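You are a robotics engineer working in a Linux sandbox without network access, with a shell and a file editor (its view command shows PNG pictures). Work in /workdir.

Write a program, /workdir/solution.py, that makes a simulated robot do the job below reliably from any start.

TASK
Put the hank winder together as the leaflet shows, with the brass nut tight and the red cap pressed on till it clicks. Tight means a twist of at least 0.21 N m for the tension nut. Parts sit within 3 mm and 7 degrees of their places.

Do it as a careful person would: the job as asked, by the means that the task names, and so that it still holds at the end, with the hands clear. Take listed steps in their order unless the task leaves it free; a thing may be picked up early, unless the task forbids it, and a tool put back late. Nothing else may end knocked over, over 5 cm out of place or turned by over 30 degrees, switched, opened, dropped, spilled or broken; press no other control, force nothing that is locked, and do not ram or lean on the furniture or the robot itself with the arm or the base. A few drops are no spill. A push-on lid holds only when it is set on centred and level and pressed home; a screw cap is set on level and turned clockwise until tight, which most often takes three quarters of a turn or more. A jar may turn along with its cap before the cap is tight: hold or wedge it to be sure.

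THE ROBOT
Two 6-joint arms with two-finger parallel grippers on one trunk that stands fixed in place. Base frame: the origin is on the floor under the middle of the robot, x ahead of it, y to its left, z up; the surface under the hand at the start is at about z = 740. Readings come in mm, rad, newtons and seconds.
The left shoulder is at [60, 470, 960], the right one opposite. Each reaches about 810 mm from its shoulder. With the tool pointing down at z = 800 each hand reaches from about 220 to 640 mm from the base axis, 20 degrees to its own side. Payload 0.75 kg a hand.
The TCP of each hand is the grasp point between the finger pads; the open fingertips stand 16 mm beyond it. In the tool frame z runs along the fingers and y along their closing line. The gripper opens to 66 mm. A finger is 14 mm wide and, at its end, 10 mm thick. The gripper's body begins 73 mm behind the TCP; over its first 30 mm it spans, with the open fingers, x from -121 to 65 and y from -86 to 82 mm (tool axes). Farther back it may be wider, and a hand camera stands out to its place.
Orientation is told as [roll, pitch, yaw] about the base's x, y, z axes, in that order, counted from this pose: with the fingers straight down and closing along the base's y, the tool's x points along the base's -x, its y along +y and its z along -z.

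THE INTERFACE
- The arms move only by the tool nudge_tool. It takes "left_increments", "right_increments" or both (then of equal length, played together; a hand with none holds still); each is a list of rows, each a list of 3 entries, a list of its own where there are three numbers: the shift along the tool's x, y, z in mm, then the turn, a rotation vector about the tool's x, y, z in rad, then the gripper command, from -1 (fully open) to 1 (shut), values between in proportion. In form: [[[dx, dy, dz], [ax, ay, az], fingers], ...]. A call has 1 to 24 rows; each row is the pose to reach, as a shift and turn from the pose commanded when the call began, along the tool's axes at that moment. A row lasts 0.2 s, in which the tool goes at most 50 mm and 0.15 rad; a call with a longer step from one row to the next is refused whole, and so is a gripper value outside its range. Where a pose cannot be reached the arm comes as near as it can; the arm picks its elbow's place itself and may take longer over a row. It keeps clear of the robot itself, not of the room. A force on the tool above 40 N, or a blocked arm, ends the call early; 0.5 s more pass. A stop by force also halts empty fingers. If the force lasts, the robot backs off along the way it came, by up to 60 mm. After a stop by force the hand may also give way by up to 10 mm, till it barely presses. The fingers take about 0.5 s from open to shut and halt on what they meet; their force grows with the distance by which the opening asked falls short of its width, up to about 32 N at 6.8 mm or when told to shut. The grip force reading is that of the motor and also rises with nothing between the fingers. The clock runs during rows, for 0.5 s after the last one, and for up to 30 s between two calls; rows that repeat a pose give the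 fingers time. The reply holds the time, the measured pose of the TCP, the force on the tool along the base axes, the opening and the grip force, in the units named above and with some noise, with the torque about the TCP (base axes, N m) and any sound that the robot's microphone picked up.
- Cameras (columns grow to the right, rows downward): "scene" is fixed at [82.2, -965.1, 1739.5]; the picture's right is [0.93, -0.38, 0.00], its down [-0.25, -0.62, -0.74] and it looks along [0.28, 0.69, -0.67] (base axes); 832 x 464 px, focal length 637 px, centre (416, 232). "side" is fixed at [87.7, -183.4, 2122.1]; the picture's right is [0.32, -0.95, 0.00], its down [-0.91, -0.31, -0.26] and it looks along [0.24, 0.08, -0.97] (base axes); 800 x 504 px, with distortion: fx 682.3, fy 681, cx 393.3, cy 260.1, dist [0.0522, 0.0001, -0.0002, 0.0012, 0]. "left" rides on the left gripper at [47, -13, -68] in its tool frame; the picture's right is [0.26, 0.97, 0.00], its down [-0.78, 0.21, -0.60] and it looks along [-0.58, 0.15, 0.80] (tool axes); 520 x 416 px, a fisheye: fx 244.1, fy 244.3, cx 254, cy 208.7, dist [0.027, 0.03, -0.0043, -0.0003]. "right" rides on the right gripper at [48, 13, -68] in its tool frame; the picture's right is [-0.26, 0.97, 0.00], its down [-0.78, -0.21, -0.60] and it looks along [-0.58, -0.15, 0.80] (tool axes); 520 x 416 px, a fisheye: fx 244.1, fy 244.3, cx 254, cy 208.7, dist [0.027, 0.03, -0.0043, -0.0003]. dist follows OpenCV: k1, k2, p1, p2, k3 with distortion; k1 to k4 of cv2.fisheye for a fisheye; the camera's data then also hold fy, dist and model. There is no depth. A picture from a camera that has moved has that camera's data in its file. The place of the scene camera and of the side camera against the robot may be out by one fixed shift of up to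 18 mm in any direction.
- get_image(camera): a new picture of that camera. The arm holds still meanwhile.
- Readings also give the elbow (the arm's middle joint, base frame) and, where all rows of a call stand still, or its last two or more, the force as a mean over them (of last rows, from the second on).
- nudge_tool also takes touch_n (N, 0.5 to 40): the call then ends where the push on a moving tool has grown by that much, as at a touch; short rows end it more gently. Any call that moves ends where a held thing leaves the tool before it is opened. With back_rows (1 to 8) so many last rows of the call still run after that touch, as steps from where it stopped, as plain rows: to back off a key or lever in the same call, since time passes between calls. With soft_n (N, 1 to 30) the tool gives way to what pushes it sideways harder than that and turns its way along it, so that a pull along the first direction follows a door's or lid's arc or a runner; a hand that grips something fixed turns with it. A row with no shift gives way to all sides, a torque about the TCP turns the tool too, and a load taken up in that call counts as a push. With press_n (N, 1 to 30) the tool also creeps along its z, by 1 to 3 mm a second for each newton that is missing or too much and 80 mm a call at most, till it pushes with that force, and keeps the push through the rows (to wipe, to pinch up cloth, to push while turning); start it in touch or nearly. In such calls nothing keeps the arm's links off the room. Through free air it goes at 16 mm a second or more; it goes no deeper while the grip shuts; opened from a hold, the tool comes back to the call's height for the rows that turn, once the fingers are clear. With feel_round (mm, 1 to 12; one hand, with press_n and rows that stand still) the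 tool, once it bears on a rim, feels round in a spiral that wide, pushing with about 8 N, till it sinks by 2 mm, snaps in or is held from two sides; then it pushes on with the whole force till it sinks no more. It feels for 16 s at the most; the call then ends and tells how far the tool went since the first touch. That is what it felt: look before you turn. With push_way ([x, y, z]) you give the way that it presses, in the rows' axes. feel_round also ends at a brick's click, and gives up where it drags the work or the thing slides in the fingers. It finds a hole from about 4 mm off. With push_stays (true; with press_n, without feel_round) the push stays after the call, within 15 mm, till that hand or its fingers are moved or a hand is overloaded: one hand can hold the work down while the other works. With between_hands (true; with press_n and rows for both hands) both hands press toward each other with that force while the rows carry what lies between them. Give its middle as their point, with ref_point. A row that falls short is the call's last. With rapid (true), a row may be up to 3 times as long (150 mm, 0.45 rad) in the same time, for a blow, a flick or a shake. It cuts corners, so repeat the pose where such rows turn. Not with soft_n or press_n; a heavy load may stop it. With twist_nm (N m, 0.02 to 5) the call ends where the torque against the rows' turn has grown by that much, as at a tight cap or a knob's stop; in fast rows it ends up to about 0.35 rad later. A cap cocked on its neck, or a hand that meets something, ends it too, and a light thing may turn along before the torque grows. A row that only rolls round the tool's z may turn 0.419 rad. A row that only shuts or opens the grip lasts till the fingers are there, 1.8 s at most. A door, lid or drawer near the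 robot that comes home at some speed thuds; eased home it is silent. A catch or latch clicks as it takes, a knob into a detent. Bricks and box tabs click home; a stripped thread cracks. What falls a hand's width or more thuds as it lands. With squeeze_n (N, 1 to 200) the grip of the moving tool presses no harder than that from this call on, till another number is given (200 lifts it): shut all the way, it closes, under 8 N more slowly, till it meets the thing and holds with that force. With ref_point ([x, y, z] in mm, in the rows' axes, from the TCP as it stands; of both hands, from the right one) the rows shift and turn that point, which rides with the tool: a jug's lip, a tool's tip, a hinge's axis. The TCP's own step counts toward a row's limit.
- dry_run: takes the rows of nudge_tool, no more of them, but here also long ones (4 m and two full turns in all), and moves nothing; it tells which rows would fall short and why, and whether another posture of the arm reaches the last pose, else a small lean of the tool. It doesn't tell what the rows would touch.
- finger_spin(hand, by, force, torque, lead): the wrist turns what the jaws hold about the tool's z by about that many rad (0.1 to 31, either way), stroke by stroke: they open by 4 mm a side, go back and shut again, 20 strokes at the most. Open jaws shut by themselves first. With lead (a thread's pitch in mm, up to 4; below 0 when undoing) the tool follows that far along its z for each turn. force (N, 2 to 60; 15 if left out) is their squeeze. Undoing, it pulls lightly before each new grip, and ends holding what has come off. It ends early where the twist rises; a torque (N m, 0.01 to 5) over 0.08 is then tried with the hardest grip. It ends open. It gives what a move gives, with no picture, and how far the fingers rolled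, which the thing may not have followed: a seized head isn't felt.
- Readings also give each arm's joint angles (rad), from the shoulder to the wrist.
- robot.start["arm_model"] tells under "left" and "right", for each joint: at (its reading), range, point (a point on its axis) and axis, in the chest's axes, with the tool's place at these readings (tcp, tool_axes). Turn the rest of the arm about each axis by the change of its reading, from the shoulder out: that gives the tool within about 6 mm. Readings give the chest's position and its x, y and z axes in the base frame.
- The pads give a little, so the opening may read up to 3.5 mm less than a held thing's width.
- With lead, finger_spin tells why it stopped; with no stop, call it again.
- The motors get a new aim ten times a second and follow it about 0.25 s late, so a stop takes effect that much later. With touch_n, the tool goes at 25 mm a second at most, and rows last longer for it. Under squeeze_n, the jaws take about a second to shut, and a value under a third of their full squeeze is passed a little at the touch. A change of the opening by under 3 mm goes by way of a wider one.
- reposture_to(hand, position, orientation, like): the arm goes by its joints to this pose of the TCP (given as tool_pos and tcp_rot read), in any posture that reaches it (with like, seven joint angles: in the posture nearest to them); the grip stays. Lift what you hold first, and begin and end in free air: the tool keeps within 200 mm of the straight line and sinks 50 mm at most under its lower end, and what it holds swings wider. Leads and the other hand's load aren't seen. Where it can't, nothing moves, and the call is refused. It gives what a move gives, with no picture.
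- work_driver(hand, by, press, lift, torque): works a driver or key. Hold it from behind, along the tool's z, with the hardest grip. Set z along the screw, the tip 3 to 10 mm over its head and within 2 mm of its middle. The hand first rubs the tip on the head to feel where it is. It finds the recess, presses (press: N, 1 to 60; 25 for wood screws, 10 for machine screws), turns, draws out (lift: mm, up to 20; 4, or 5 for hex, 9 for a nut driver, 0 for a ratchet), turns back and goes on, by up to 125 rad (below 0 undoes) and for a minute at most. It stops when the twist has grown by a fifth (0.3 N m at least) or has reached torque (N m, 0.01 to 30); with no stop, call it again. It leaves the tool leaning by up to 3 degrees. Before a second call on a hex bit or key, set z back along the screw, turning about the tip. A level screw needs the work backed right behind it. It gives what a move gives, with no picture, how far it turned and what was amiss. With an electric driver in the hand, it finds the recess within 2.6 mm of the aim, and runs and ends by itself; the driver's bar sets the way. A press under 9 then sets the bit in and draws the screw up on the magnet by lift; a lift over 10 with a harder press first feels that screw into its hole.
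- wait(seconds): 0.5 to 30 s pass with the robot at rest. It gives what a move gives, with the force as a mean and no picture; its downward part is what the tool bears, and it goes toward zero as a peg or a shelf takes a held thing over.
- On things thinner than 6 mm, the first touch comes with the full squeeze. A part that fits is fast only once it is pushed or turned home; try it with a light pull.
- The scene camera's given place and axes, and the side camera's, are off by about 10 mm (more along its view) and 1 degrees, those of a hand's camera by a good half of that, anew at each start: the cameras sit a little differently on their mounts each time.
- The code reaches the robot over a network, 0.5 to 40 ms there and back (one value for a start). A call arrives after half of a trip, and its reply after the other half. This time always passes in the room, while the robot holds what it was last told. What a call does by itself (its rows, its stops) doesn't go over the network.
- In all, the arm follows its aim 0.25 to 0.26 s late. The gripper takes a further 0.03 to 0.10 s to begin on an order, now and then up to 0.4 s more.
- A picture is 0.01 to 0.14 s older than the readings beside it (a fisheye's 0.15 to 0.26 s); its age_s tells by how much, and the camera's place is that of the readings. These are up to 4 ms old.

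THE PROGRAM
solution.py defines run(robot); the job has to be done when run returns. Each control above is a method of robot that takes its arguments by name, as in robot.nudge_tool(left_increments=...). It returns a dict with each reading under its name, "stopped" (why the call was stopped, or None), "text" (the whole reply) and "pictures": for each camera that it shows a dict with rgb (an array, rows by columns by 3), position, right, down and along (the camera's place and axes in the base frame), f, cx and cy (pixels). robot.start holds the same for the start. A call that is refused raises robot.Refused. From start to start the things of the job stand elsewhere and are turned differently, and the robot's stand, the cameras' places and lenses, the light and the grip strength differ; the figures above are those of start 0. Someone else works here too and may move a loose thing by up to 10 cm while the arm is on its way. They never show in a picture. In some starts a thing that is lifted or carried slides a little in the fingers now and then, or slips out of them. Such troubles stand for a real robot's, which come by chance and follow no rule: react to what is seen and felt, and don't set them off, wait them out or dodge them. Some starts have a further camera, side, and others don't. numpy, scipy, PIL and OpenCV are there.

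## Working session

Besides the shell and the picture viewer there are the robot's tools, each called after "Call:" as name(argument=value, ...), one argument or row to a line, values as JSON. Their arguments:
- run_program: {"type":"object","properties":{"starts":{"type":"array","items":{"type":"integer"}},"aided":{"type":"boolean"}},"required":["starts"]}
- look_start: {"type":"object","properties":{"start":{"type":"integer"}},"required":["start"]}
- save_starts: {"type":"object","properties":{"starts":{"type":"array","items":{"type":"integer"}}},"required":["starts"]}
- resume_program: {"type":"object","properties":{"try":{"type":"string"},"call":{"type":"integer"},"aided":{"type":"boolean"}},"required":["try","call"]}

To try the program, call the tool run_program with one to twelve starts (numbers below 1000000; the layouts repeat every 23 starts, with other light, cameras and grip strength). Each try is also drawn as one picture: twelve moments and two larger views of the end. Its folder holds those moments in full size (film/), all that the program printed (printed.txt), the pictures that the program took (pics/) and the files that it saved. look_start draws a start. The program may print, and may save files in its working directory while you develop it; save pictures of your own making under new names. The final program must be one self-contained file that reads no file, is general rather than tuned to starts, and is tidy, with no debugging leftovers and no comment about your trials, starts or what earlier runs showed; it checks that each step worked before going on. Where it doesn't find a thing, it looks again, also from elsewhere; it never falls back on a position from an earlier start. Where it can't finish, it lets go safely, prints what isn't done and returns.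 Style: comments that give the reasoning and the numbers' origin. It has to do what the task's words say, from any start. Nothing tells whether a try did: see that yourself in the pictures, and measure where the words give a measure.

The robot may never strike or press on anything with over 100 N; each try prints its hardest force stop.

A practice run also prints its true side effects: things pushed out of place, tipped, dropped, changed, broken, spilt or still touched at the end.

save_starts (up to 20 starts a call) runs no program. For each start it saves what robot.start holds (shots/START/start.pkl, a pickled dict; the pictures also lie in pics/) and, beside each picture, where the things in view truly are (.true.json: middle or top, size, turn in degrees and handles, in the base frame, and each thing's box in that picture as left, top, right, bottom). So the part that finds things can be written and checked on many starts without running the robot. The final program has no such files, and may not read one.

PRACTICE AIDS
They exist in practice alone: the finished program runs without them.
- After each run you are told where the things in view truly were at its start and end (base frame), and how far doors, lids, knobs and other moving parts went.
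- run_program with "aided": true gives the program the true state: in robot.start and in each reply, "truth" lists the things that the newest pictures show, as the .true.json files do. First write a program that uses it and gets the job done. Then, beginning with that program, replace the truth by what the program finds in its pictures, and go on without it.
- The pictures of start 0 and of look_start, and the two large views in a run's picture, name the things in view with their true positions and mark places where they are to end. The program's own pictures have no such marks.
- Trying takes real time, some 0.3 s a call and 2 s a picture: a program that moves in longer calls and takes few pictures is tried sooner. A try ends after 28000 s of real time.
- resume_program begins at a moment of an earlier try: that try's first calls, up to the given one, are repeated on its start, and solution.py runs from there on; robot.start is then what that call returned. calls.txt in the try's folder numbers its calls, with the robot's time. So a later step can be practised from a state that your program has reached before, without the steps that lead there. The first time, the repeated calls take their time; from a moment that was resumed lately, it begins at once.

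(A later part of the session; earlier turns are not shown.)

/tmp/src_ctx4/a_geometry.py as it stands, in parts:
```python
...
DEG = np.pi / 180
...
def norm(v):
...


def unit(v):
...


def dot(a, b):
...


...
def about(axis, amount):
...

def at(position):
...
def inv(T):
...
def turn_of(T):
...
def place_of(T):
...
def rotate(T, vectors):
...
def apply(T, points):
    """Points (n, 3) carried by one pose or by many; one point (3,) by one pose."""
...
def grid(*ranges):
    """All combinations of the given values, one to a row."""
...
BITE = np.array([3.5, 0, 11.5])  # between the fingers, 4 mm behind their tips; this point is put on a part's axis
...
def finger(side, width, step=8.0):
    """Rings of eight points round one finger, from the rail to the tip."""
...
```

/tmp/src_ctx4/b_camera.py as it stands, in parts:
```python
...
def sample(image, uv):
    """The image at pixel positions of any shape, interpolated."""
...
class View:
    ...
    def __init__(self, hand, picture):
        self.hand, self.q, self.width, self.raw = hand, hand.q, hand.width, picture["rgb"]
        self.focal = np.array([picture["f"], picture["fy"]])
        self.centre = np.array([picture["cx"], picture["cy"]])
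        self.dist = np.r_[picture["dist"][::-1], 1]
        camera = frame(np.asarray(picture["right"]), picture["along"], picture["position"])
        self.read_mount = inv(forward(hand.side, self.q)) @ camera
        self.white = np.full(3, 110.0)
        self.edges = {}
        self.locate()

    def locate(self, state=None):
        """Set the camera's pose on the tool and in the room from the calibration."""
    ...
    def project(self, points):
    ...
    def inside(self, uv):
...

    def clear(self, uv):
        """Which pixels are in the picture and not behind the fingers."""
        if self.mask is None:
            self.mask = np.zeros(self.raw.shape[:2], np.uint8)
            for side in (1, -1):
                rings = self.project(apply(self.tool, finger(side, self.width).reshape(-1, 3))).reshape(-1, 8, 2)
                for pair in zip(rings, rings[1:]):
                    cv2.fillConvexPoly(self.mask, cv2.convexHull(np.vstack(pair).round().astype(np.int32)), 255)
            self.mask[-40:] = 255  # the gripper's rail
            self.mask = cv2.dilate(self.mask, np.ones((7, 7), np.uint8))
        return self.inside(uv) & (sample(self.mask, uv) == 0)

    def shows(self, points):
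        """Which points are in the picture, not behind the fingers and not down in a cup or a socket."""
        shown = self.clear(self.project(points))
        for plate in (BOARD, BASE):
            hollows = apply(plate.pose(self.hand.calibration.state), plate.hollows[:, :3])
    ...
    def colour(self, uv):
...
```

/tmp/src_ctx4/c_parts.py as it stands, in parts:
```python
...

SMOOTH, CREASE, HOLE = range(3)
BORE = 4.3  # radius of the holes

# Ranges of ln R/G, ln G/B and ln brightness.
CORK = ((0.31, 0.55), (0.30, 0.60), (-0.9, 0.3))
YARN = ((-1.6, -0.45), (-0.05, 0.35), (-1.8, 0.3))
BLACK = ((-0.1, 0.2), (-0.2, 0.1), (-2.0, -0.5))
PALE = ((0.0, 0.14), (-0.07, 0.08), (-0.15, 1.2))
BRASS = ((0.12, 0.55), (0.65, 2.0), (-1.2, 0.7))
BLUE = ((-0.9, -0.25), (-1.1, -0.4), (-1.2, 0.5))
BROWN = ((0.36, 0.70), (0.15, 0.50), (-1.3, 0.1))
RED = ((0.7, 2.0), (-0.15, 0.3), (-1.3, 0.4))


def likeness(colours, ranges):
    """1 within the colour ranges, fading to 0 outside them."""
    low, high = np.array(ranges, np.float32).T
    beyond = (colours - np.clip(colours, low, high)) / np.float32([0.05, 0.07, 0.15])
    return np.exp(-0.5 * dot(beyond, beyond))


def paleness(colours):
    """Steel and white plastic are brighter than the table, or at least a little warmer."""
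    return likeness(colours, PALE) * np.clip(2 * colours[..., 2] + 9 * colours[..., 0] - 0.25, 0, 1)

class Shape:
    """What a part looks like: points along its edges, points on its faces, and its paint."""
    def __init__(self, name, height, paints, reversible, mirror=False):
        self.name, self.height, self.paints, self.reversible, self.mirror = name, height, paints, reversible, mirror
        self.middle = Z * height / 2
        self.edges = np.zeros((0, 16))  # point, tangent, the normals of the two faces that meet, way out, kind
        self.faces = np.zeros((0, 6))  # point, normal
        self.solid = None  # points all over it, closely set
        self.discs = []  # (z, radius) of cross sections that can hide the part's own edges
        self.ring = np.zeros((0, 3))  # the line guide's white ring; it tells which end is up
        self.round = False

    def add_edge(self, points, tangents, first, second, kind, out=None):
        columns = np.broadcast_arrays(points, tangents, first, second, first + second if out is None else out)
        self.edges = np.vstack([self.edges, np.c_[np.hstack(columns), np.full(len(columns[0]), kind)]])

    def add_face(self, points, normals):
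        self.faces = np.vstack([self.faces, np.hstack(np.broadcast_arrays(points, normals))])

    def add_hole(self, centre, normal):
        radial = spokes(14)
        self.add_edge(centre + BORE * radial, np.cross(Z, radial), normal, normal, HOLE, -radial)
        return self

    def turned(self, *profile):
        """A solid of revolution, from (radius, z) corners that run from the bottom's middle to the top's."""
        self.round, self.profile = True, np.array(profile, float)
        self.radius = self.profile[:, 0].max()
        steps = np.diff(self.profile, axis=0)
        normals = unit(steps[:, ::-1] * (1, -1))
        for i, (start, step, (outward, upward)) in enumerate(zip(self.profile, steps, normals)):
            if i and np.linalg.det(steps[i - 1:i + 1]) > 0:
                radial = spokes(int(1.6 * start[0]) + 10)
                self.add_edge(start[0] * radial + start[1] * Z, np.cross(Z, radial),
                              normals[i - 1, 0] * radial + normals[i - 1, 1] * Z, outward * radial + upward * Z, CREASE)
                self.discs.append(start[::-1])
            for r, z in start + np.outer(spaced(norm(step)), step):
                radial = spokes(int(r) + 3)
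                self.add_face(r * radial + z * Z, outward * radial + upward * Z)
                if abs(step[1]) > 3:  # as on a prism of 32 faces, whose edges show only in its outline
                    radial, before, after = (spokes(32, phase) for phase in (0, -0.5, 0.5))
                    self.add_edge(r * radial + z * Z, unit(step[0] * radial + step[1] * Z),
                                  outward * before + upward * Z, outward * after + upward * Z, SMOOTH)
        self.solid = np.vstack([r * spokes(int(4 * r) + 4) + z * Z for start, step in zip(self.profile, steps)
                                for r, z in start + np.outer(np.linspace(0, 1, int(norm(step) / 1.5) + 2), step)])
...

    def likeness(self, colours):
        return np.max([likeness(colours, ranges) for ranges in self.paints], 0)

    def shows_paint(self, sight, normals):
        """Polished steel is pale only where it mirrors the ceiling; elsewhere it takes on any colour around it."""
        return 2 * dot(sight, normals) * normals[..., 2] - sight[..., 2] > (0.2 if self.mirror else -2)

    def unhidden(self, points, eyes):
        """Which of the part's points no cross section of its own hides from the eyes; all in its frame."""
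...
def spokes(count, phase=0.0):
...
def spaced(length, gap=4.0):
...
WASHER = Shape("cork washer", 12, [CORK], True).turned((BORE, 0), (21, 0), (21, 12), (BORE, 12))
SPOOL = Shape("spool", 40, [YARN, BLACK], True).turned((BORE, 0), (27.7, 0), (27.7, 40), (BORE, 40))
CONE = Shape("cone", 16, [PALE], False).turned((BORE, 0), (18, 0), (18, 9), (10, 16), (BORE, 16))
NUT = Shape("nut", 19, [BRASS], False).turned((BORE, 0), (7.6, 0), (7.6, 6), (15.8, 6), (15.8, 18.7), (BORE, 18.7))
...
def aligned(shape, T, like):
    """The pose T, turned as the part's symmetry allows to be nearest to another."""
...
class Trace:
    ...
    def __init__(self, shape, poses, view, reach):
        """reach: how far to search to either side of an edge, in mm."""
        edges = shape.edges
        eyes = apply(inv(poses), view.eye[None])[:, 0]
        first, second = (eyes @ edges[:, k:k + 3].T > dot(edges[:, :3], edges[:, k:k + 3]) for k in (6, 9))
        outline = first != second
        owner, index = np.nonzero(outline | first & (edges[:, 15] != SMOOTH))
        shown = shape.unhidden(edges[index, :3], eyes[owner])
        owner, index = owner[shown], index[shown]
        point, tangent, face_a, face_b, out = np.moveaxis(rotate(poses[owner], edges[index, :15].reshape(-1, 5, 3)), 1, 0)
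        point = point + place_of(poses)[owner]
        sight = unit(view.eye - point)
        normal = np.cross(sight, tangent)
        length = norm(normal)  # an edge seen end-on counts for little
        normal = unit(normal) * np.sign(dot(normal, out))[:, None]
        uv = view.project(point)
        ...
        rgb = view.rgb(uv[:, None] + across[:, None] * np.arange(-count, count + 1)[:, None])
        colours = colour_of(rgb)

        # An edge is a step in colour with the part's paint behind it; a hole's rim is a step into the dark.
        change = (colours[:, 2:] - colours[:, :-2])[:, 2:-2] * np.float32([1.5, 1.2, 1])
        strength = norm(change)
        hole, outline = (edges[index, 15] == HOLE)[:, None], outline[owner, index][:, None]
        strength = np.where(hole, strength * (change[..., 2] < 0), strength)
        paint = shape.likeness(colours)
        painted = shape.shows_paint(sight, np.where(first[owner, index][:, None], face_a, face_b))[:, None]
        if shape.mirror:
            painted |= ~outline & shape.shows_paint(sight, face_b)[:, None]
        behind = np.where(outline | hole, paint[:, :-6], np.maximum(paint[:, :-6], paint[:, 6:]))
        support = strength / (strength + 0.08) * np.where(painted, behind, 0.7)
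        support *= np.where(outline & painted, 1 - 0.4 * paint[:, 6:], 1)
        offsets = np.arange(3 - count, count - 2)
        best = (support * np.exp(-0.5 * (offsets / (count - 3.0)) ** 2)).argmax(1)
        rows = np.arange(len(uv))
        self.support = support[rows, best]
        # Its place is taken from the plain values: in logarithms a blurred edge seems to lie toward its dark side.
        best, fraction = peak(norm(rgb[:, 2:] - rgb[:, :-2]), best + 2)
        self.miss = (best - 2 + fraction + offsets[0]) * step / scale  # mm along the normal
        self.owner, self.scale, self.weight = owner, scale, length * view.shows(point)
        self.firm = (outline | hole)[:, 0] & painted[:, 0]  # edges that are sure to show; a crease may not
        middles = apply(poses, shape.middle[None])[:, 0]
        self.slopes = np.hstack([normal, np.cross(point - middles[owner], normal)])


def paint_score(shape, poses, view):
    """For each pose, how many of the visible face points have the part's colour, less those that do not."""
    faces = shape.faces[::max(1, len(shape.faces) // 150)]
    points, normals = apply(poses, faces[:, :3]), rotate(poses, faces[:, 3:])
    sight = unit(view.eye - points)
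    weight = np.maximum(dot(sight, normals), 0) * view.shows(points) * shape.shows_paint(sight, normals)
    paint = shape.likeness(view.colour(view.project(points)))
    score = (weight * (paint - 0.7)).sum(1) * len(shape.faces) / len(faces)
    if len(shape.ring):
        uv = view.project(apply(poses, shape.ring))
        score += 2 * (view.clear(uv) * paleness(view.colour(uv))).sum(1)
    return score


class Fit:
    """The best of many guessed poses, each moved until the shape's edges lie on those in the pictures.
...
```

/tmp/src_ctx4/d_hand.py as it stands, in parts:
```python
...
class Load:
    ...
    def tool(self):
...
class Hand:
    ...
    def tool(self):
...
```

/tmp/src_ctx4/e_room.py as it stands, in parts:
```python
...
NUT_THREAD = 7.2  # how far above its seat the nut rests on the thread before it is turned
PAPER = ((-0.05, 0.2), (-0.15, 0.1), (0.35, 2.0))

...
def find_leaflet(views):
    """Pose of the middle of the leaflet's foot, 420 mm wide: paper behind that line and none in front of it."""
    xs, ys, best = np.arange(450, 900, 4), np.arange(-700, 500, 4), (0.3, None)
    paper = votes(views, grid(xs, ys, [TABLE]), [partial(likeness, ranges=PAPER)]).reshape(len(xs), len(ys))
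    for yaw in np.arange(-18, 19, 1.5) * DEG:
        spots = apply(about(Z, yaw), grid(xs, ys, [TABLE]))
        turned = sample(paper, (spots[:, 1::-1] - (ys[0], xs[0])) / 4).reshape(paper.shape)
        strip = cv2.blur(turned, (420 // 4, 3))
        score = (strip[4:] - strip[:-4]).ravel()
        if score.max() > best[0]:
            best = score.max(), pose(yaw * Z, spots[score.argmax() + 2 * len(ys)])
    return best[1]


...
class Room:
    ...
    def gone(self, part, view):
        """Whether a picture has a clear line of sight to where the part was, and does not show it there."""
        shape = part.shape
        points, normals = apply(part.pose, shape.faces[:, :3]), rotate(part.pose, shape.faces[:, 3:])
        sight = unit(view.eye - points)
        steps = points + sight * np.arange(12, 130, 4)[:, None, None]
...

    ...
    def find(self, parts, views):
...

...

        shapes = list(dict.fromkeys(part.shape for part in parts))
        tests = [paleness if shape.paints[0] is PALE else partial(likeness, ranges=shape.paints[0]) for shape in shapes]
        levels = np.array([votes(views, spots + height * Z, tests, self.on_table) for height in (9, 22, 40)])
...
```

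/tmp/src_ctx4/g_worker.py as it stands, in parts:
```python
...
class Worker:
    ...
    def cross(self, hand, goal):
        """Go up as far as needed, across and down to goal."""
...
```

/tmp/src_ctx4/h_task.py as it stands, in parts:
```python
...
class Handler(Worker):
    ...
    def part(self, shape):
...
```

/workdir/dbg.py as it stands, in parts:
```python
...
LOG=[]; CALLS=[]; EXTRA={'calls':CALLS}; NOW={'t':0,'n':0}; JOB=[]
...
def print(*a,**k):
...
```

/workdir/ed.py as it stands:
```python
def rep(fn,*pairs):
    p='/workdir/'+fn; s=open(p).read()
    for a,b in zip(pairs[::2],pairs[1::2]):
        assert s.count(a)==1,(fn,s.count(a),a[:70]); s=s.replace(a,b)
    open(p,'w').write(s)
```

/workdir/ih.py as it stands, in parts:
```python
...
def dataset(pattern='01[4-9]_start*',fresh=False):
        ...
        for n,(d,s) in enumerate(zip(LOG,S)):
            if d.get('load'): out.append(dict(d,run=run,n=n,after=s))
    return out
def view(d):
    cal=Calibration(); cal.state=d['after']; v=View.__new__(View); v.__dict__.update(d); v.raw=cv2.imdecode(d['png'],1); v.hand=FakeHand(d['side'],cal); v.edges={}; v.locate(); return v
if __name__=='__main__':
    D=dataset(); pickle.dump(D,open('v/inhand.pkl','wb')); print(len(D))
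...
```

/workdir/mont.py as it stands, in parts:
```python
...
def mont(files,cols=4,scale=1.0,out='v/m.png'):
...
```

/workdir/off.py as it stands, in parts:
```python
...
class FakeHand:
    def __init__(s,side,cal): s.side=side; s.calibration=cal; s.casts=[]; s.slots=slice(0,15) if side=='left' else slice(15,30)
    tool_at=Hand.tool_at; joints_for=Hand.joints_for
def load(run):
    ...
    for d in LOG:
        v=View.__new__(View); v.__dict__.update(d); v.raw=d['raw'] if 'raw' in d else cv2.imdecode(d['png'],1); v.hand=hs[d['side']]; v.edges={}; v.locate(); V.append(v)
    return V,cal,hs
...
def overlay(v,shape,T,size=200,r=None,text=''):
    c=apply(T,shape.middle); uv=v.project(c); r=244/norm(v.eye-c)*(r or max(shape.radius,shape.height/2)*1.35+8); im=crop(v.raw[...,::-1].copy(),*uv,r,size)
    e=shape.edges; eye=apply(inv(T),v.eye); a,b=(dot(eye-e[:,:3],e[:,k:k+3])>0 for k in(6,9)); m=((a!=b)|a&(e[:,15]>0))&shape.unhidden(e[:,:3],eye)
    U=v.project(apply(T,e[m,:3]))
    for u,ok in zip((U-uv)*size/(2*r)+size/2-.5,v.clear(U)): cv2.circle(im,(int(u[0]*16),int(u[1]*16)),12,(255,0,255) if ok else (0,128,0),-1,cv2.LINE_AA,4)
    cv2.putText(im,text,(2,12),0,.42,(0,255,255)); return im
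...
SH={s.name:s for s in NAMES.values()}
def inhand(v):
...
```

```bash
cd /workdir; grep -n "likeness\|\.paints\|shows_paint\|\.mask\|faces\[" src/*.py | grep -v "^src/c_parts" ; python - <<'E'
from ed import rep
rep('src/b_camera.py',
'''    def clear(self, uv):
        """Which pixels are in the picture and not behind the fingers."""
        if self.mask is None:
            self.mask = np.zeros(self.raw.shape[:2], np.uint8)
            for side in (1, -1):
                rings = self.project(apply(self.tool, finger(side, self.width).reshape(-1, 3))).reshape(-1, 8, 2)
                for pair in zip(rings, rings[1:]):
                    cv2.fillConvexPoly(self.mask, cv2.convexHull(np.vstack(pair).round().astype(np.int32)), 255)
            self.mask[-40:] = 255  # the gripper's rail
            self.mask = cv2.dilate(self.mask, np.ones((7, 7), np.uint8))
        return self.inside(uv) & (sample(self.mask, uv) == 0)

    def shows(self, points):
        """Which points are in the picture, not behind the fingers and not down in a cup or a socket."""
        shown = self.clear(self.project(points))
''','''    def clear(self, uv, fingers=True):
        """Which pixels are in the picture and not on the gripper. fingers: for each pixel, which of the two count."""
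        if self.mask is None:
            masks = np.zeros((2, *self.raw.shape[:2]), np.uint8)
            for side, mask in zip((1, -1), masks):
                rings = self.project(apply(self.tool, finger(side, self.width).reshape(-1, 3))).reshape(-1, 8, 2)
                for pair in zip(rings, rings[1:]):
                    cv2.fillConvexPoly(mask, cv2.convexHull(np.vstack(pair).round().astype(np.int32)), 255)
            self.mask = cv2.dilate(np.dstack(masks), np.ones((7, 7), np.uint8))
        above_rail = uv[..., 1] < len(self.raw) - 44
        return self.inside(uv) & above_rail & ~((sample(self.mask, uv) > 0) & fingers).any(-1)

    def shows(self, points):
        """Which points are in the picture, not behind the fingers and not down in a cup or a socket."""
        # A line of sight that stays between the jaws passes in front of the fingers.
        outward = np.maximum(dot(points - place_of(self.tool), self.tool[:3, 1])[..., None] * (1, -1),
                             self.mount[1, 3] * np.array([1, -1]))
        shown = self.clear(self.project(points), outward > self.width / 2 + 2)
''',
'''        self.white = np.full(3, 110.0)
''','''        self.white = np.full(3, 110.0)
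        self.shaded = hand.load is not None  # between the fingers a part gets little light
''')
rep('src/c_parts.py',
'SMOOTH, CREASE, HOLE = range(3)','SMOOTH, CREASE, HOLE, SEAM = range(4)',
'''# Ranges of ln R/G, ln G/B and ln brightness.
CORK = ((0.31, 0.55), (0.30, 0.60), (-0.9, 0.3))
YARN = ((-1.6, -0.45), (-0.05, 0.35), (-1.8, 0.3))
BLACK = ((-0.1, 0.2), (-0.2, 0.1), (-2.0, -0.5))
PALE = ((0.0, 0.14), (-0.07, 0.08), (-0.15, 1.2))
BRASS = ((0.12, 0.55), (0.65, 2.0), (-1.2, 0.7))
BLUE = ((-0.9, -0.25), (-1.1, -0.4), (-1.2, 0.5))
BROWN = ((0.36, 0.70), (0.15, 0.50), (-1.3, 0.1))
RED = ((0.7, 2.0), (-0.15, 0.3), (-1.3, 0.4))


def likeness(colours, ranges):
    """1 within the colour ranges, fading to 0 outside them."""
    low, high = np.array(ranges, np.float32).T
    beyond = (colours - np.clip(colours, low, high)) / np.float32([0.05, 0.07, 0.15])
    return np.exp(-0.5 * dot(beyond, beyond))


def paleness(colours):
    """Steel and white plastic are brighter than the table, or at least a little warmer."""
    return likeness(colours, PALE) *''','''
class Paint:
    """Ranges of ln R/G, ln G/B and ln brightness, as measured on the parts."""

    def __init__(self, *ranges):
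        self.low, self.high = np.array(ranges, np.float32).T
        self.vivid = np.any(self.low[:2] * self.high[:2] > 0)  # not a grey, as most of the background is

    def __call__(self, colours, shaded=False):
        """1 within the ranges, fading to 0 outside them. In the shade, the right hue alone counts for most of that."""
        beyond = (colours - np.clip(colours, self.low, self.high)) / np.float32([0.05, 0.07, 0.15])
        hue, brightness = np.exp(-0.5 * dot(beyond[..., :2], beyond[..., :2])), np.exp(-0.5 * beyond[..., 2] ** 2)
        return hue * np.maximum(brightness, np.float32(0.85 * shaded) * (beyond[..., 2] < 0))


CORK = Paint((0.31, 0.55), (0.30, 0.60), (-0.9, 0.3))
YARN = Paint((-1.6, -0.45), (-0.05, 0.35), (-1.8, 0.3))
BLACK = Paint((-0.1, 0.2), (-0.2, 0.1), (-2.0, -0.5))
PALE = Paint((0.0, 0.14), (-0.07, 0.08), (-0.15, 1.2))
BRASS = Paint((0.12, 0.55), (0.65, 2.0), (-1.2, 0.7))
BLUE = Paint((-1.4, -0.22), (-1.5, -0.35), (-1.2, 0.5))
BROWN = Paint((0.36, 0.75), (0.12, 0.50), (-1.3, 0.1))
RED = Paint((0.7, 2.0), (-0.15, 0.3), (-1.3, 0.4))


def paleness(colours):
    """Steel and white plastic are brighter than the table, or at least a little warmer."""
    return PALE(colours) *''',
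'''        self.edges = np.zeros((0, 16))  # point, tangent, the normals of the two faces that meet, way out, kind
        self.faces = np.zeros((0, 6))  # point, normal
''','''        self.edges = np.zeros((0, 17))  # point, tangent, the normals of the two faces that meet, way out, kind, paint
        self.faces = np.zeros((0, 7))  # point, normal, paint
''',
'''    def add_edge(self, points, tangents, first, second, kind, out=None):
        columns = np.broadcast_arrays(points, tangents, first, second, first + second if out is None else out)
        self.edges = np.vstack([self.edges, np.c_[np.hstack(columns), np.full(len(columns[0]), kind)]])

    def add_face(self, points, normals):
        self.faces = np.vstack([self.faces, np.hstack(np.broadcast_arrays(points, normals))])

    def add_hole(self, centre, normal):
        radial = spokes(14)
        self.add_edge(centre + BORE * radial, np.cross(Z, radial), normal, normal, HOLE, -radial)
        return self

    def turned(self, *profile):
        """A solid of revolution, from (radius, z) corners that run from the bottom's middle to the top's."""
        self.round, self.profile = True, np.array(profile, float)
        self.radius = self.profile[:, 0].max()
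        steps = np.diff(self.profile, axis=0)
        normals = unit(steps[:, ::-1] * (1, -1))
        for i, (start, step, (outward, upward)) in enumerate(zip(self.profile, steps, normals)):
            if i and np.linalg.det(steps[i - 1:i + 1]) > 0:
                radial = spokes(int(1.6 * start[0]) + 10)
                self.add_edge(start[0] * radial + start[1] * Z, np.cross(Z, radial),
                              normals[i - 1, 0] * radial + normals[i - 1, 1] * Z, outward * radial + upward * Z, CREASE)
                self.discs.append(start[::-1])
            for r, z in start + np.outer(spaced(norm(step)), step):
                radial = spokes(int(r) + 3)
                self.add_face(r * radial + z * Z, outward * radial + upward * Z)
                if abs(step[1]) > 3:  # as on a prism of 32 faces, whose edges show only in its outline
                    radial, before, after = (spokes(32, phase) for phase in (0, -0.5, 0.5))
                    self.add_edge(r * radial + z * Z, unit(step[0] * radial + step[1] * Z),
                                  outward * before + upward * Z, outward * after + upward * Z, SMOOTH)
''','''    def add_edge(self, points, tangents, first, second, kind, out=None, paint=0):
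        columns = np.broadcast_arrays(points, tangents, first, second, first + second if out is None else out)
        self.edges = np.vstack([self.edges, np.hstack([*columns, np.tile((kind, paint), (len(points), 1))])])

    def add_face(self, points, normals, paint=0):
        self.faces = np.vstack([self.faces, np.c_[np.hstack(np.broadcast_arrays(points, normals)), [paint] * len(points)]])

    def add_hole(self, centre, normal):
        radial = spokes(14)
        self.add_edge(centre + BORE * radial, np.cross(Z, radial), normal, normal, HOLE, -radial, len(self.paints) - 1)
        return self

    def turned(self, *profile, band=None):
        """A solid of revolution, from (radius, z) corners that run from the bottom's middle to the top's.

        band: the one stretch of the profile that has the first paint, if the rest has the second.
        """
        self.round, self.profile = True, np.array(profile, float)
        self.radius = self.profile[:, 0].max()
        steps = np.diff(self.profile, axis=0)
        normals = unit(steps[:, ::-1] * (1, -1))
        for i, (start, step, (outward, upward)) in enumerate(zip(self.profile, steps, normals)):
            paint, radial = int(band not in (None, i)), spokes(int(1.6 * start[0]) + 10)
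            circle, tangents = start[0] * radial + start[1] * Z, np.cross(Z, radial)
            if i and np.linalg.det(steps[i - 1:i + 1]) > 0:
                self.add_edge(circle, tangents, normals[i - 1, 0] * radial + normals[i - 1, 1] * Z,
                              outward * radial + upward * Z, CREASE, paint=paint)
                self.discs.append(start[::-1])
            if i == band:
                self.add_edge(circle, tangents, radial, radial, SEAM, -Z)
                self.add_edge(circle + step[1] * Z, tangents, radial, radial, SEAM, Z)
            for r, z in start + np.outer(spaced(norm(step)), step):
                radial = spokes(int(r) + 3)
                self.add_face(r * radial + z * Z, outward * radial + upward * Z, paint)
                if abs(step[1]) > 3:  # as on a prism of 32 faces, whose edges show only in its outline
                    radial, before, after = (spokes(32, phase) for phase in (0, -0.5, 0.5))
                    self.add_edge(r * radial + z * Z, unit(step[0] * radial + step[1] * Z),
                                  outward * before + upward * Z, outward * after + upward * Z, SMOOTH, paint=paint)
''',
'''    def likeness(self, colours):
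        return np.max([likeness(colours, ranges) for ranges in self.paints], 0)

    def shows_paint(self, sight, normals):
        """Polished steel is pale only where it mirrors the ceiling; elsewhere it takes on any colour around it."""
        return 2 * dot(sight, normals) * normals[..., 2] - sight[..., 2] > (0.2 if self.mirror else -2)
''','''    def likeness(self, colours, which, shaded):
        """How well each colour matches the paint that is given for it."""
        return np.choose(which.astype(int), [paint(colours, shaded) for paint in self.paints])

    def shows_paint(self, sight, normals):
        """Seen at a flat angle, any face mirrors the room. Polished steel is pale only where it mirrors the ceiling."""
        facing = dot(sight, normals)
        return 2 * facing * normals[..., 2] - sight[..., 2] > 0.2 if self.mirror else facing > 0.3
''',
'''SPOOL = Shape("spool", 40, [YARN, BLACK], True).turned((BORE, 0), (27.7, 0), (27.7, 40), (BORE, 40))
''','''SPOOL = Shape("spool", 40, [YARN, BLACK], True).turned((BORE, 0), (27.8, 0), (27.8, 3), (27.2, 3), (27.2, 37), (27.8, 37),
                                                       (27.8, 40), (BORE, 40), band=3)
''',
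'''        outline = first != second
''','''        outline = (first != second) | first & (edges[:, 15] == SEAM)
''',
'''        paint = shape.likeness(colours)
        painted = shape.shows_paint(sight, np.where(first[owner, index][:, None], face_a, face_b))[:, None]
        if shape.mirror:
            painted |= ~outline & shape.shows_paint(sight, face_b)[:, None]
        behind = np.where(outline | hole, paint[:, :-6], np.maximum(paint[:, :-6], paint[:, 6:]))
        support = strength / (strength + 0.08) * np.where(painted, behind, 0.7)
        support *= np.where(outline & painted, 1 - 0.4 * paint[:, 6:], 1)
''','''        which = edges[index, 16:].astype(int)
        paint = shape.likeness(colours, which, view.shaded)
        painted = (first[owner, index] & shape.shows_paint(sight, face_a) | second[owner, index] & shape.shows_paint(sight, face_b)
                   | (edges[index, 15] == SMOOTH) & (not shape.mirror))[:, None]
        behind = np.where(outline | hole, paint[:, :-6], np.maximum(paint[:, :-6], paint[:, 6:]))
        support = strength / (strength + 0.08) * np.where(painted, behind, 0.7)
        # Where the paint goes on outside, it is no outline; but a grey may well lie in front of another grey.
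        vivid = np.array([paint.vivid for paint in shape.paints])[which]
        spill = np.where(vivid, SPILL * paint, 0.4 * (paint > 0.86) * paint)
        support *= np.where(outline & (painted | vivid), 1 - spill[:, 6:], 1)
''',
'''    points, normals = apply(poses, faces[:, :3]), rotate(poses, faces[:, 3:])
''','''    points, normals = apply(poses, faces[:, :3]), rotate(poses, faces[:, 3:6])
''',
'''    paint = shape.likeness(view.colour(view.project(points)))
''','''    weight *= shape.unhidden(np.broadcast_to(faces[:, :3], points.shape), apply(inv(poses), view.eye[None]))
    paint = shape.likeness(view.colour(view.project(points)), faces[:, 6], view.shaded)
''',
'BORE = 4.3  # radius of the holes\n','BORE = 4.3  # radius of the holes\nSPILL = 0.8\n')
rep('src/e_room.py',
'PAPER = ((-0.05, 0.2), (-0.15, 0.1), (0.35, 2.0))','PAPER = Paint((-0.05, 0.2), (-0.15, 0.1), (0.35, 2.0))',
'[partial(likeness, ranges=PAPER)]','[PAPER]',
'rotate(part.pose, shape.faces[:, 3:])','rotate(part.pose, shape.faces[:, 3:6])',
'shape.likeness(view.colour(view.project(points)))','shape.likeness(view.colour(view.project(points)), shape.faces[:, 6], view.shaded)',
'partial(likeness, ranges=shape.paints[0])','shape.paints[0]')
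E
grep -n partial src/*.py; cat v/reg_old.txt
```

```text
src/b_camera.py:52:        self.mask = None
src/b_camera.py:74:        if self.mask is None:
src/b_camera.py:75:            self.mask = np.zeros(self.raw.shape[:2], np.uint8)
src/b_camera.py:79:                    cv2.fillConvexPoly(self.mask, cv2.convexHull(np.vstack(pair).round().astype(np.int32)), 255)
src/b_camera.py:80:            self.mask[-40:] = 255  # the gripper's rail
src/b_camera.py:81:            self.mask = cv2.dilate(self.mask, np.ones((7, 7), np.uint8))
src/b_camera.py:82:        return self.inside(uv) & (sample(self.mask, uv) == 0)
src/e_room.py:105:    paper = votes(views, grid(xs, ys, [TABLE]), [partial(likeness, ranges=PAPER)]).reshape(len(xs), len(ys))
src/e_room.py:194:        points, normals = apply(part.pose, shape.faces[:, :3]), rotate(part.pose, shape.faces[:, 3:])
src/e_room.py:198:        facing = np.maximum(dot(sight, normals), 0) * shape.shows_paint(sight, normals)
src/e_room.py:200:        paint = shape.likeness(view.colour(view.project(points)))
src/e_room.py:237:        tests = [paleness if shape.paints[0] is PALE else partial(likeness, ranges=shape.paints[0]) for shape in shapes]
src/e_room.py:244:            lookalikes = sum(part.shape.paints[0] is shape.paints[0] for part in self.parts)
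src/a_geometry.py:11:from functools import lru_cache, partial
016_start0 []
016_start1 []
016_start3 []
016_start4 []
016_start5 []
016_start6 []
016_start7 []
```

```bash
cd /workdir; sed -i 's/from functools import lru_cache, partial/from functools import lru_cache/' src/a_geometry.py; sleep 200; cat v/reg_old.txt; python build.py dbg.py; python - <<'E'
from ed import rep
rep('off.py',"v.edges={}; v.locate(); V.append(v)","v.edges={}; v.shaded=bool(d.get('load')); v.locate(); V.append(v)","m=((a!=b)|a&(e[:,15]>0))&shape","m=((a!=b)|a&(e[:,15]>0))&shape","U=v.project(apply(T,e[m,:3]))","W=apply(T,e[m,:3]); U=v.project(W)","v.clear(U)):","v.shows(W)):","def __init__(s,side,cal): s.side=side;","def __init__(s,side,cal): s.load=None; s.side=side;")
rep('ih.py',"v.edges={}; v.locate(); return v","v.edges={}; v.shaded=True; v.locate(); return v",
"""            if d.get('load'): out.append(dict(d,run=run,n=n,after=s))""","""            if d.get('load'):
                p=LOG[n-1].get('load'); new=not p or p[0]!=d['load'][0]
                if new: prior=d['load'][2]; clean=True
                clean=clean and 'seen' in d
                out.append(dict(d,run=run,n=n,after=s,prior=prior,first=new,clean=clean))""")
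E
python ih.py
cat > t18.py <<'E'
from ih import *
import sys,time
D=pickle.load(open('v/inhand.pkl','rb'))
lean=lambda d:np.degrees(np.arctan2(-inv(d['prior'])[0,2]-inv(d['prior'])[1,2],-inv(d['prior'])[2,2]))
def dev(P,prior,shape):
    P=aligned(shape,P,prior); m=P@inv(prior); return np.r_[apply(m,BITE)-BITE,np.degrees(turn_of(m)[1])]
def fit(d,shape,shifts=(0,4,-4),tilts=(0,12,-12,28,-28),v=None):
    v=v or view(d); G=np.array([at(BITE+(x,0,z))@about(Y,t*DEG)@at(-BITE)@d['prior'] for x,z,t in grid(shifts[:3],shifts,tilts)])
    f=Fit(shape,[v],v.tool@G,(4,3,2,1.2,.8),(6,.5,6,.015,.3,.015),v.tool); f.P=inv(v.tool)@f.pose; return f
def show(d,P,size=300,shape=None,text=''):
    v=view(d); shape=shape or SH[d['load'][0]]; v.raw=(255*(v.raw/255.)**.6).astype(np.uint8)
    return overlay(v,shape,v.tool@P,size,text=f"{d['run'][1:3]}_{d['run'][9:]} {d['n']} {text}")
def get(run,n): return next(d for d in D if d['run']==run and d['n']==n)
if __name__=='__main__':
    ims=[]
    for name in (sys.argv[1:] or SH):
        shape=SH[name]; R=[];O=[]
        for d in sorted([d for d in D if d['first'] and d['load'][0]==name],key=lean):
            f=fit(d,shape); e=dev(f.P,d['prior'],shape); R.append(np.r_[e,f.quality]); old=d.get('seen'); o=dev(old,d['prior'],shape) if old is not None else np.full(4,np.nan); O.append(o)
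            if norm(e[:3])>3 or abs(e[3])>5 or f.quality<.38: print('  ',d['run'],d['n'],'lean %.0f'%lean(d),e.round(1),'q %.2f'%f.quality,'old',o.round(1)); ims.append(show(d,f.P,text=str(e.round(0).astype(int))))
        R=np.array(R); print(name,len(R),'mean',R.mean(0),'rms',R[:,:4].std(0),'old rms',np.nanstd(O,0),flush=True)
    if ims: mont(ims[:25],5)
E
python t18.py
```

```text
016_start0 []
016_start1 []
016_start3 []
016_start4 []
016_start5 []
016_start6 []
016_start7 []
016_start8 []
016_start9 []
016_start11 []
016_start13 ['peg MISSING']
016_start14 []
015_start10 []
015_start17 ['line guide [ 1. -1. -6.] tilt 14/0']
015_start2 []
014_start18 ['winding arm MISSING']
Traceback (most recent call last):
  File "/workdir/reg.py", line 16, in <module>
    s=int(run.split('start')[1]); V,cal,hs,room=survey(run); room.find(room.parts,V); G=gauge(cal,s); bad=[]
                                                ~~~~~~^^^^^
  File "/workdir/reg.py", line 6, in survey
    n=min(19,len(V)-1); cal.state=V[n].state if hasattr(V[n],'state') else cal.state; V=V[:n]
                                                        ~^^^
IndexError: list index out of range
512
Counter({('line guide', False): 144, ('winding arm', True): 30, ('peg', True): 30, ('spool', True): 29, ('peg', False): 28, ('bush', True): 26, ('line guide', True): 25, ('nut', True): 25, ('red cap', True): 23, ('spool', False): 22, ('nut', False): 21, ('cone', True): 20, ('cork washer', False): 19, ('cone', False): 19, ('winding arm', False): 18, ('cork washer', True): 15, ('bush', False): 12, ('red cap', False): 6})
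   016_start8 25 lean -50 [-0.7  0.6  4.1 -0.9] q 0.63 old [-1.   0.6  5.2 -1.8]
   016_start1 23 lean 10 [-0.6  0.   0.8 -5.3] q 0.70 old [-0.5  0.1  0.8 -5.1]
cork washer 17 mean [-0.91  0.09  1.12 -1.46  0.66] rms [1.07 0.51 1.07 1.5 ] old rms [0.89 0.49 1.27 1.43]
   016_start1 28 lean -45 [-2.   0.4  2.2  5.8] q 0.66 old [-2.9  0.3  4.4  1. ]
   016_start11 27 lean -45 [ 4.4 -0.   5.2 -1.4] q 0.58 old [ 4.6  0.1  5.3 -0.8]
   016_start13 47 lean -0 [ 0.9  0.8  3.7 -0. ] q 0.71 old [1.2 1.1 3.3 0.1]
spool 24 mean [-0.33  0.26  0.18  0.13  0.65] rms [1.33 0.39 1.67 1.75] old rms [1.5  0.4  3.13 4.25]
   016_start9 29 lean -30 [-0.4  0.7  4.8 -0.9] q 0.50 old [-0.5  0.6  4.9 -0.9]
   016_start8 38 lean -0 [ 1.7  0.5 -5.1 -4.6] q 0.59 old [ 1.9  0.7 -6.1 -6. ]
cone 22 mean [-0.44  0.2   0.   -2.34  0.62] rms [1.06 0.34 1.79 1.51] old rms [1.22 0.35 2.18 1.4 ]
   015_start17 64 lean -135 [ 2.2  0.2  5.5 -0.9] q 0.67 old [nan nan nan nan]
   015_start17 67 lean -130 [ 0.6 -0.2  3.5 -2.5] q 0.77 old [nan nan nan nan]
   016_start4 49 lean -55 [-3.2 -0.1  5.3  1.2] q 0.84 old [  0.5  -0.5   1.9 -18.6]
   016_start6 49 lean -50 [-4.7 -0.3  2.9  5.2] q 0.82 old [-3.1 -0.1 -0.2 -0.7]
   016_start13 61 lean -40 [1.1 0.1 4.2 3.5] q 0.79 old [-1.1 -0.4  9.7 12.9]
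   016_start7 66 lean -40 [-2.9  0.2  2.   2.8] q 0.80 old [-3.1  0.2  2.5  3.8]
   015_start2 46 lean -35 [ 0.4  0.1 -6.6 10.1] q 0.71 old [nan nan nan nan]
   015_start17 45 lean -30 [ 1.3  0.3 -2.7  9.3] q 0.71 old [nan nan nan nan]
   016_start0 25 lean -15 [-3.8  0.   1.5  1.4] q 0.71 old [-3.4  0.2  1.1  0.8]
   016_start5 57 lean -15 [-11.2  -0.1   3.9   0.9] q 0.65 old [-11.4  -0.2   4.1   1. ]
   016_start8 22 lean -15 [-1.5  0.2  3.7  2.7] q 0.71 old [-1.6  0.1  4.5  2.5]
   016_start3 78 lean -0 [-3.1  0.  -1.  -0.2] q 0.62 old [-4.  -0.   0.5  0.6]
   015_start10 47 lean -0 [-1.6 -0.1  2.7  1.7] q 0.71 old [nan nan nan nan]
   015_start10 95 lean -0 [-2.2 -0.1  2.2  1.1] q 0.71 old [nan nan nan nan]
   016_start8 53 lean -0 [-3.7  0.  -3.2  0.6] q 0.51 old [-4.5  0.1 -3.9  2.6]
   015_start17 61 lean 90 [-0.2 -0.2  6.7 -0.5] q 0.66 old [nan nan nan nan]
line guide 33 mean [-1.53 -0.12  1.59  1.51  0.72] rms [2.29 0.22 2.54 2.47] old rms [2.9  0.31 3.44 8.62]
   016_start3 82 lean -60 [-0.7  0.2  1.4 -2.7] q 0.00 old [nan nan nan nan]
   016_start13 72 lean -55 [-2.2 -0.2  3.7 19.3] q 0.43 old [nan nan nan nan]
   016_start4 56 lean -55 [ 2.1  0.1  1.4 20.6] q 0.46 old [ 2.2  0.1  1.1 20.4]
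   016_start6 56 lean -40 [ -0.9  -0.1   6.4 -26.4] q 0.42 old [ 8.4 -0.  11.6 -3.6]
   016_start14 49 lean -0 [-3.3  0.4 -2.  -1.9] q 0.49 old [-3.2  0.3 -2.1 -2. ]
   016_start3 88 lean -0 [-3.2 -0.  -2.4 -2.1] q 0.49 old [-3.  -0.1 -2.6 -2.1]
   016_start5 61 lean 45 [ 0.3 -0.   3.1 -2.6] q 0.48 old [ 0.2 -0.1  3.4 -2.6]
bush 16 mean [-1.18  0.04  1.08 -0.47  0.49] rms [1.49 0.28 2.1  9.78] old rms [2.87 0.26 3.42 5.93]
   016_start13 83 lean -45 [-0.6 -0.3  5.3  0.4] q 0.68 old [nan nan nan nan]
   016_start0 58 lean -30 [-1.8  0.2  4.2  0.5] q 0.68 old [-1.8  0.2  4.2  0.5]
   016_start5 74 lean -20 [-1.3  0.  -2.9 30.4] q 0.07 old [nan nan nan nan]
   016_start6 63 lean -15 [-1.7  0.3  3.1 -0.6] q 0.74 old [-1.8  0.2  3.3 -0.8]
   016_start1 62 lean -5 [-2.3  1.1  1.8 -1.5] q 0.78 old [-2.2  1.1  1.7 -1.5]
   015_start2 63 lean -0 [-0.7 -0.1  4.7 -0.1] q 0.79 old [nan nan nan nan]
   016_start13 183 lean -0 [-1.9 -0.2  2.7 -1.4] q 0.71 old [-1.8 -0.1  2.6 -1.4]
winding arm 20 mean [-0.99  0.23  1.38  1.29  0.69] rms [0.9  0.4  2.05 6.7 ] old rms [0.99 0.41 1.53 0.59]
   016_start0 75 lean -55 [-1.3  0.1  3.5 14.9] q 0.48 old [-0.7 -0.1  1.4  4.8]
   016_start0 68 lean -40 [-5.  -0.2  6.   2. ] q 0.57 old [-4.5  0.5 20.1 85.3]
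   016_start3 103 lean -40 [-2.4 -0.7  5.1  2.3] q 0.52 old [nan nan nan nan]
   015_start2 76 lean -35 [-3.9 -0.3 -1.6 -1.4] q 0.60 old [nan nan nan nan]
   016_start6 79 lean -5 [-2.5 -0.8 -2.9 -1.6] q 0.64 old [-2.6 -0.8 -2.8 -1.5]
peg 31 mean [-0.66  0.02  0.03  0.3   0.58] rms [1.56 0.54 2.07 2.82] old rms [ 1.35  0.61  4.16 16.73]
   016_start7 51 lean -150 [0.  0.8 0.1 8.3] q 0.52 old [ 0.3  0.6 -0.6  8.5]
   016_start1 42 lean -40 [-3.5  0.3  0.4  0.3] q 0.67 old [-2.4  0.5 -1.8  3. ]
   016_start7 39 lean -40 [ 2.9  0.3 -1.8  1.9] q 0.65 old [ 3.1  0.2 -2.1  2.2]
   016_start3 69 lean -0 [-1.6 -0.1 -3.3 -0.7] q 0.73 old [-1.4 -0.2 -3.6 -0.2]
   016_start11 35 lean 10 [ 2.  -0.4 -0.   5.1] q 0.73 old [-2.8 -1.   5.6 -3.2]
nut 21 mean [ 0.08  0.19 -0.49  1.25  0.73] rms [1.69 0.38 1.17 2.42] old rms [1.77 0.52 2.36 3.13]
   016_start5 86 lean -50 [ -3.2  -0.1   5.1 -12.8] q 0.51 old [ 2.2  0.  -0.9 13.5]
   016_start4 74 lean -10 [-1.5 -0.2 -3.1 -0.7] q 0.82 old [-1.7 -0.2 -2.8  0.4]
red cap 14 mean [-0.21  0.13 -0.85 -0.75  0.74] rms [1.12 0.32 1.9  3.47] old rms [1.13 0.33 2.26 7.36]
```

```bash
cd /workdir; cat > t19.py <<'E'
from t18 import *
ims=[]
for a in sys.argv[1:]:
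    run,ns=a.split(':'); r,s=run.split('_'); run=f'0{r}_start{s}'
    for n in map(int,ns.split(',')):
        d=get(run,n); shape=SH[d['load'][0]]; f=fit(d,shape); e=dev(f.P,d['prior'],shape)
        ims.append(show(d,f.P,380,text=str(e.round(0).astype(int))+' %.2f'%f.quality))
mont(ims,4)
E
python t19.py 16_3:82 16_13:72 16_4:56 16_6:56 16_5:74,86,57 16_0:75,68 15_2:46 15_17:45 16_11:27,35 16_1:28 16_8:38 16_4:49
```

```text
(no output)
```

View /workdir/v/m.png

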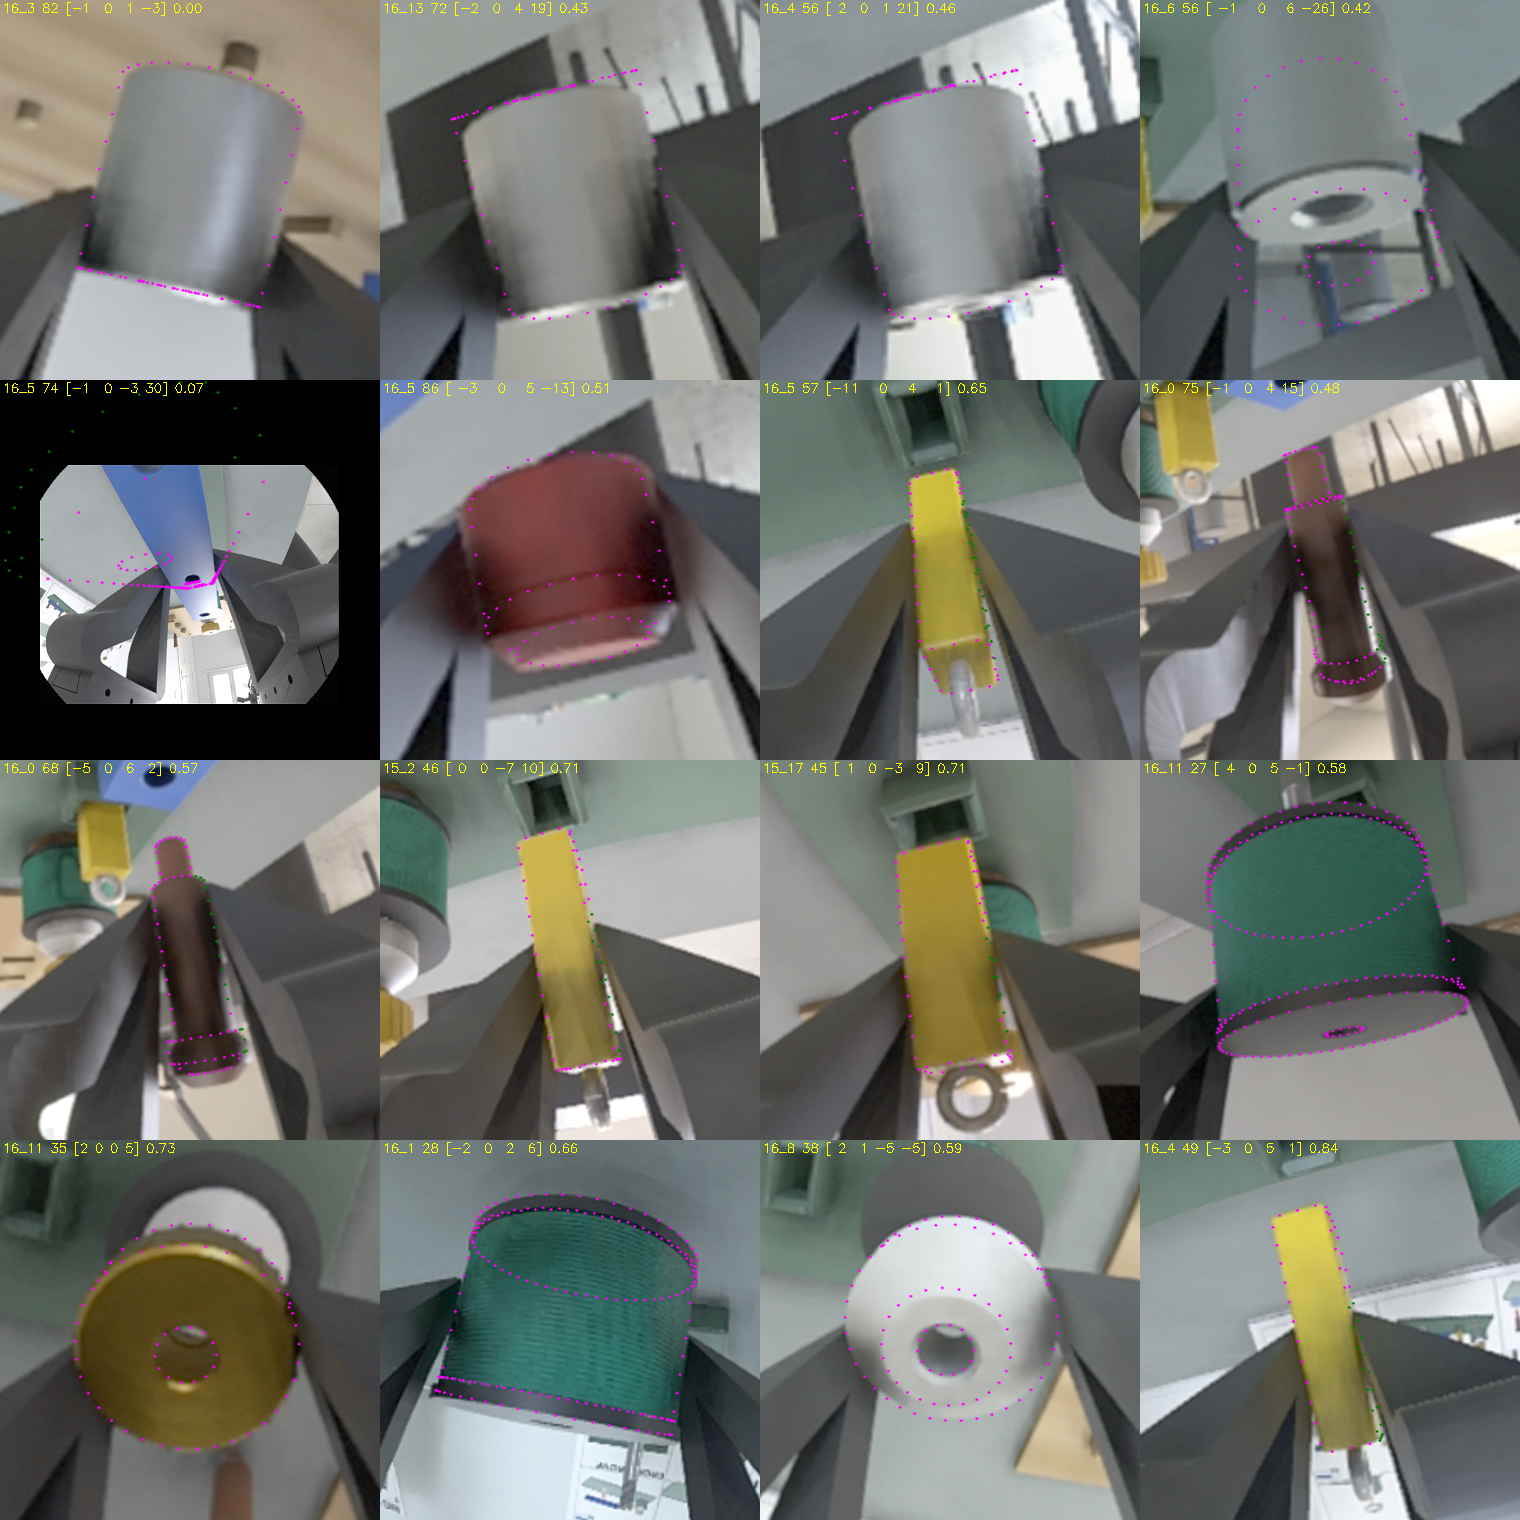

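```bash
cd /workdir; python - <<'E'
from ed import rep
rep('src/c_parts.py',
'''                self.add_edge(circle + step[1] * Z, tangents, radial, radial, SEAM, Z)
''','''                self.add_edge(circle + step[1] * Z, tangents, radial, radial, SEAM, Z)
            if step[1] > 5:
                self.discs += [(z, r - 0.3) for r, z in start + np.outer((0.2, 0.5, 0.8), step)]
''',
'''        eyes = apply(inv(poses), view.eye[None])[:, 0]
        first, second = (eyes @ edges[:, k:k + 3].T > dot(edges[:, :3], edges[:, k:k + 3]) for k in (6, 9))
''','''        eyes = apply(inv(poses), view.eye[None])[:, 0]
        # A face seen within 3 degrees of edge-on is one line, not two.
        least = 0.05 * norm(eyes - shape.middle)[:, None] * (edges[:, 15] != SMOOTH)
        first, second = (eyes @ edges[:, k:k + 3].T - dot(edges[:, :3], edges[:, k:k + 3]) > least for k in (6, 9))
''',
'''(outline | hole)[:, 0] & painted[:, 0]''','''(outline | hole)[:, 0] & (painted[:, 0] | view.shaded)''')
rep('off.py',"a,b=(dot(eye-e[:,:3],e[:,k:k+3])>0 for k in(6,9))","a,b=(dot(eye-e[:,:3],e[:,k:k+3])>.05*norm(eye-shape.middle)*(e[:,15]>0) for k in(6,9))")
E
python build.py dbg.py; cat > t20.py <<'E'
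from t18 import *
ims=[]
def dense(d,shape):
    v=view(d); best=None
    for t in range(-45,46,7):
        for xs in((-12,-8,-4),(0,4,8)):
            G=np.array([at(BITE+(x,0,z))@about(Y,t*DEG)@at(-BITE)@d['prior'] for x,z in grid(xs,np.arange(-8,17,4))])
            f=Fit(shape,[v],v.tool@G,(2.5,2,1.5,1.2,.8),(6,.5,6,.015,.3,.015),v.tool); f.P=inv(v.tool)@f.pose
            if best is None or f.score>best.score: best=f
    return best
if __name__=='__main__':
  for a in sys.argv[1:]:
    run,ns=a.split(':'); r,s=run.split('_'); run=f'0{r}_start{s}'
    for n in map(int,ns.split(',')):
        d=get(run,n); shape=SH[d['load'][0]]
        for f in (fit(d,shape),dense(d,shape)):
            e=dev(f.P,d['prior'],shape); ims.append(show(d,f.P,380,text=str(e.round(0).astype(int))+' %.2f %.0f'%(f.quality,f.score)))
  mont(ims,4)
E
time python t20.py 16_3:82 16_13:72 16_4:56 16_6:56 16_5:74,86 16_0:75 16_1:28
```

```text
real	0m28.048s
user	0m44.948s
sys	0m0.447s
```

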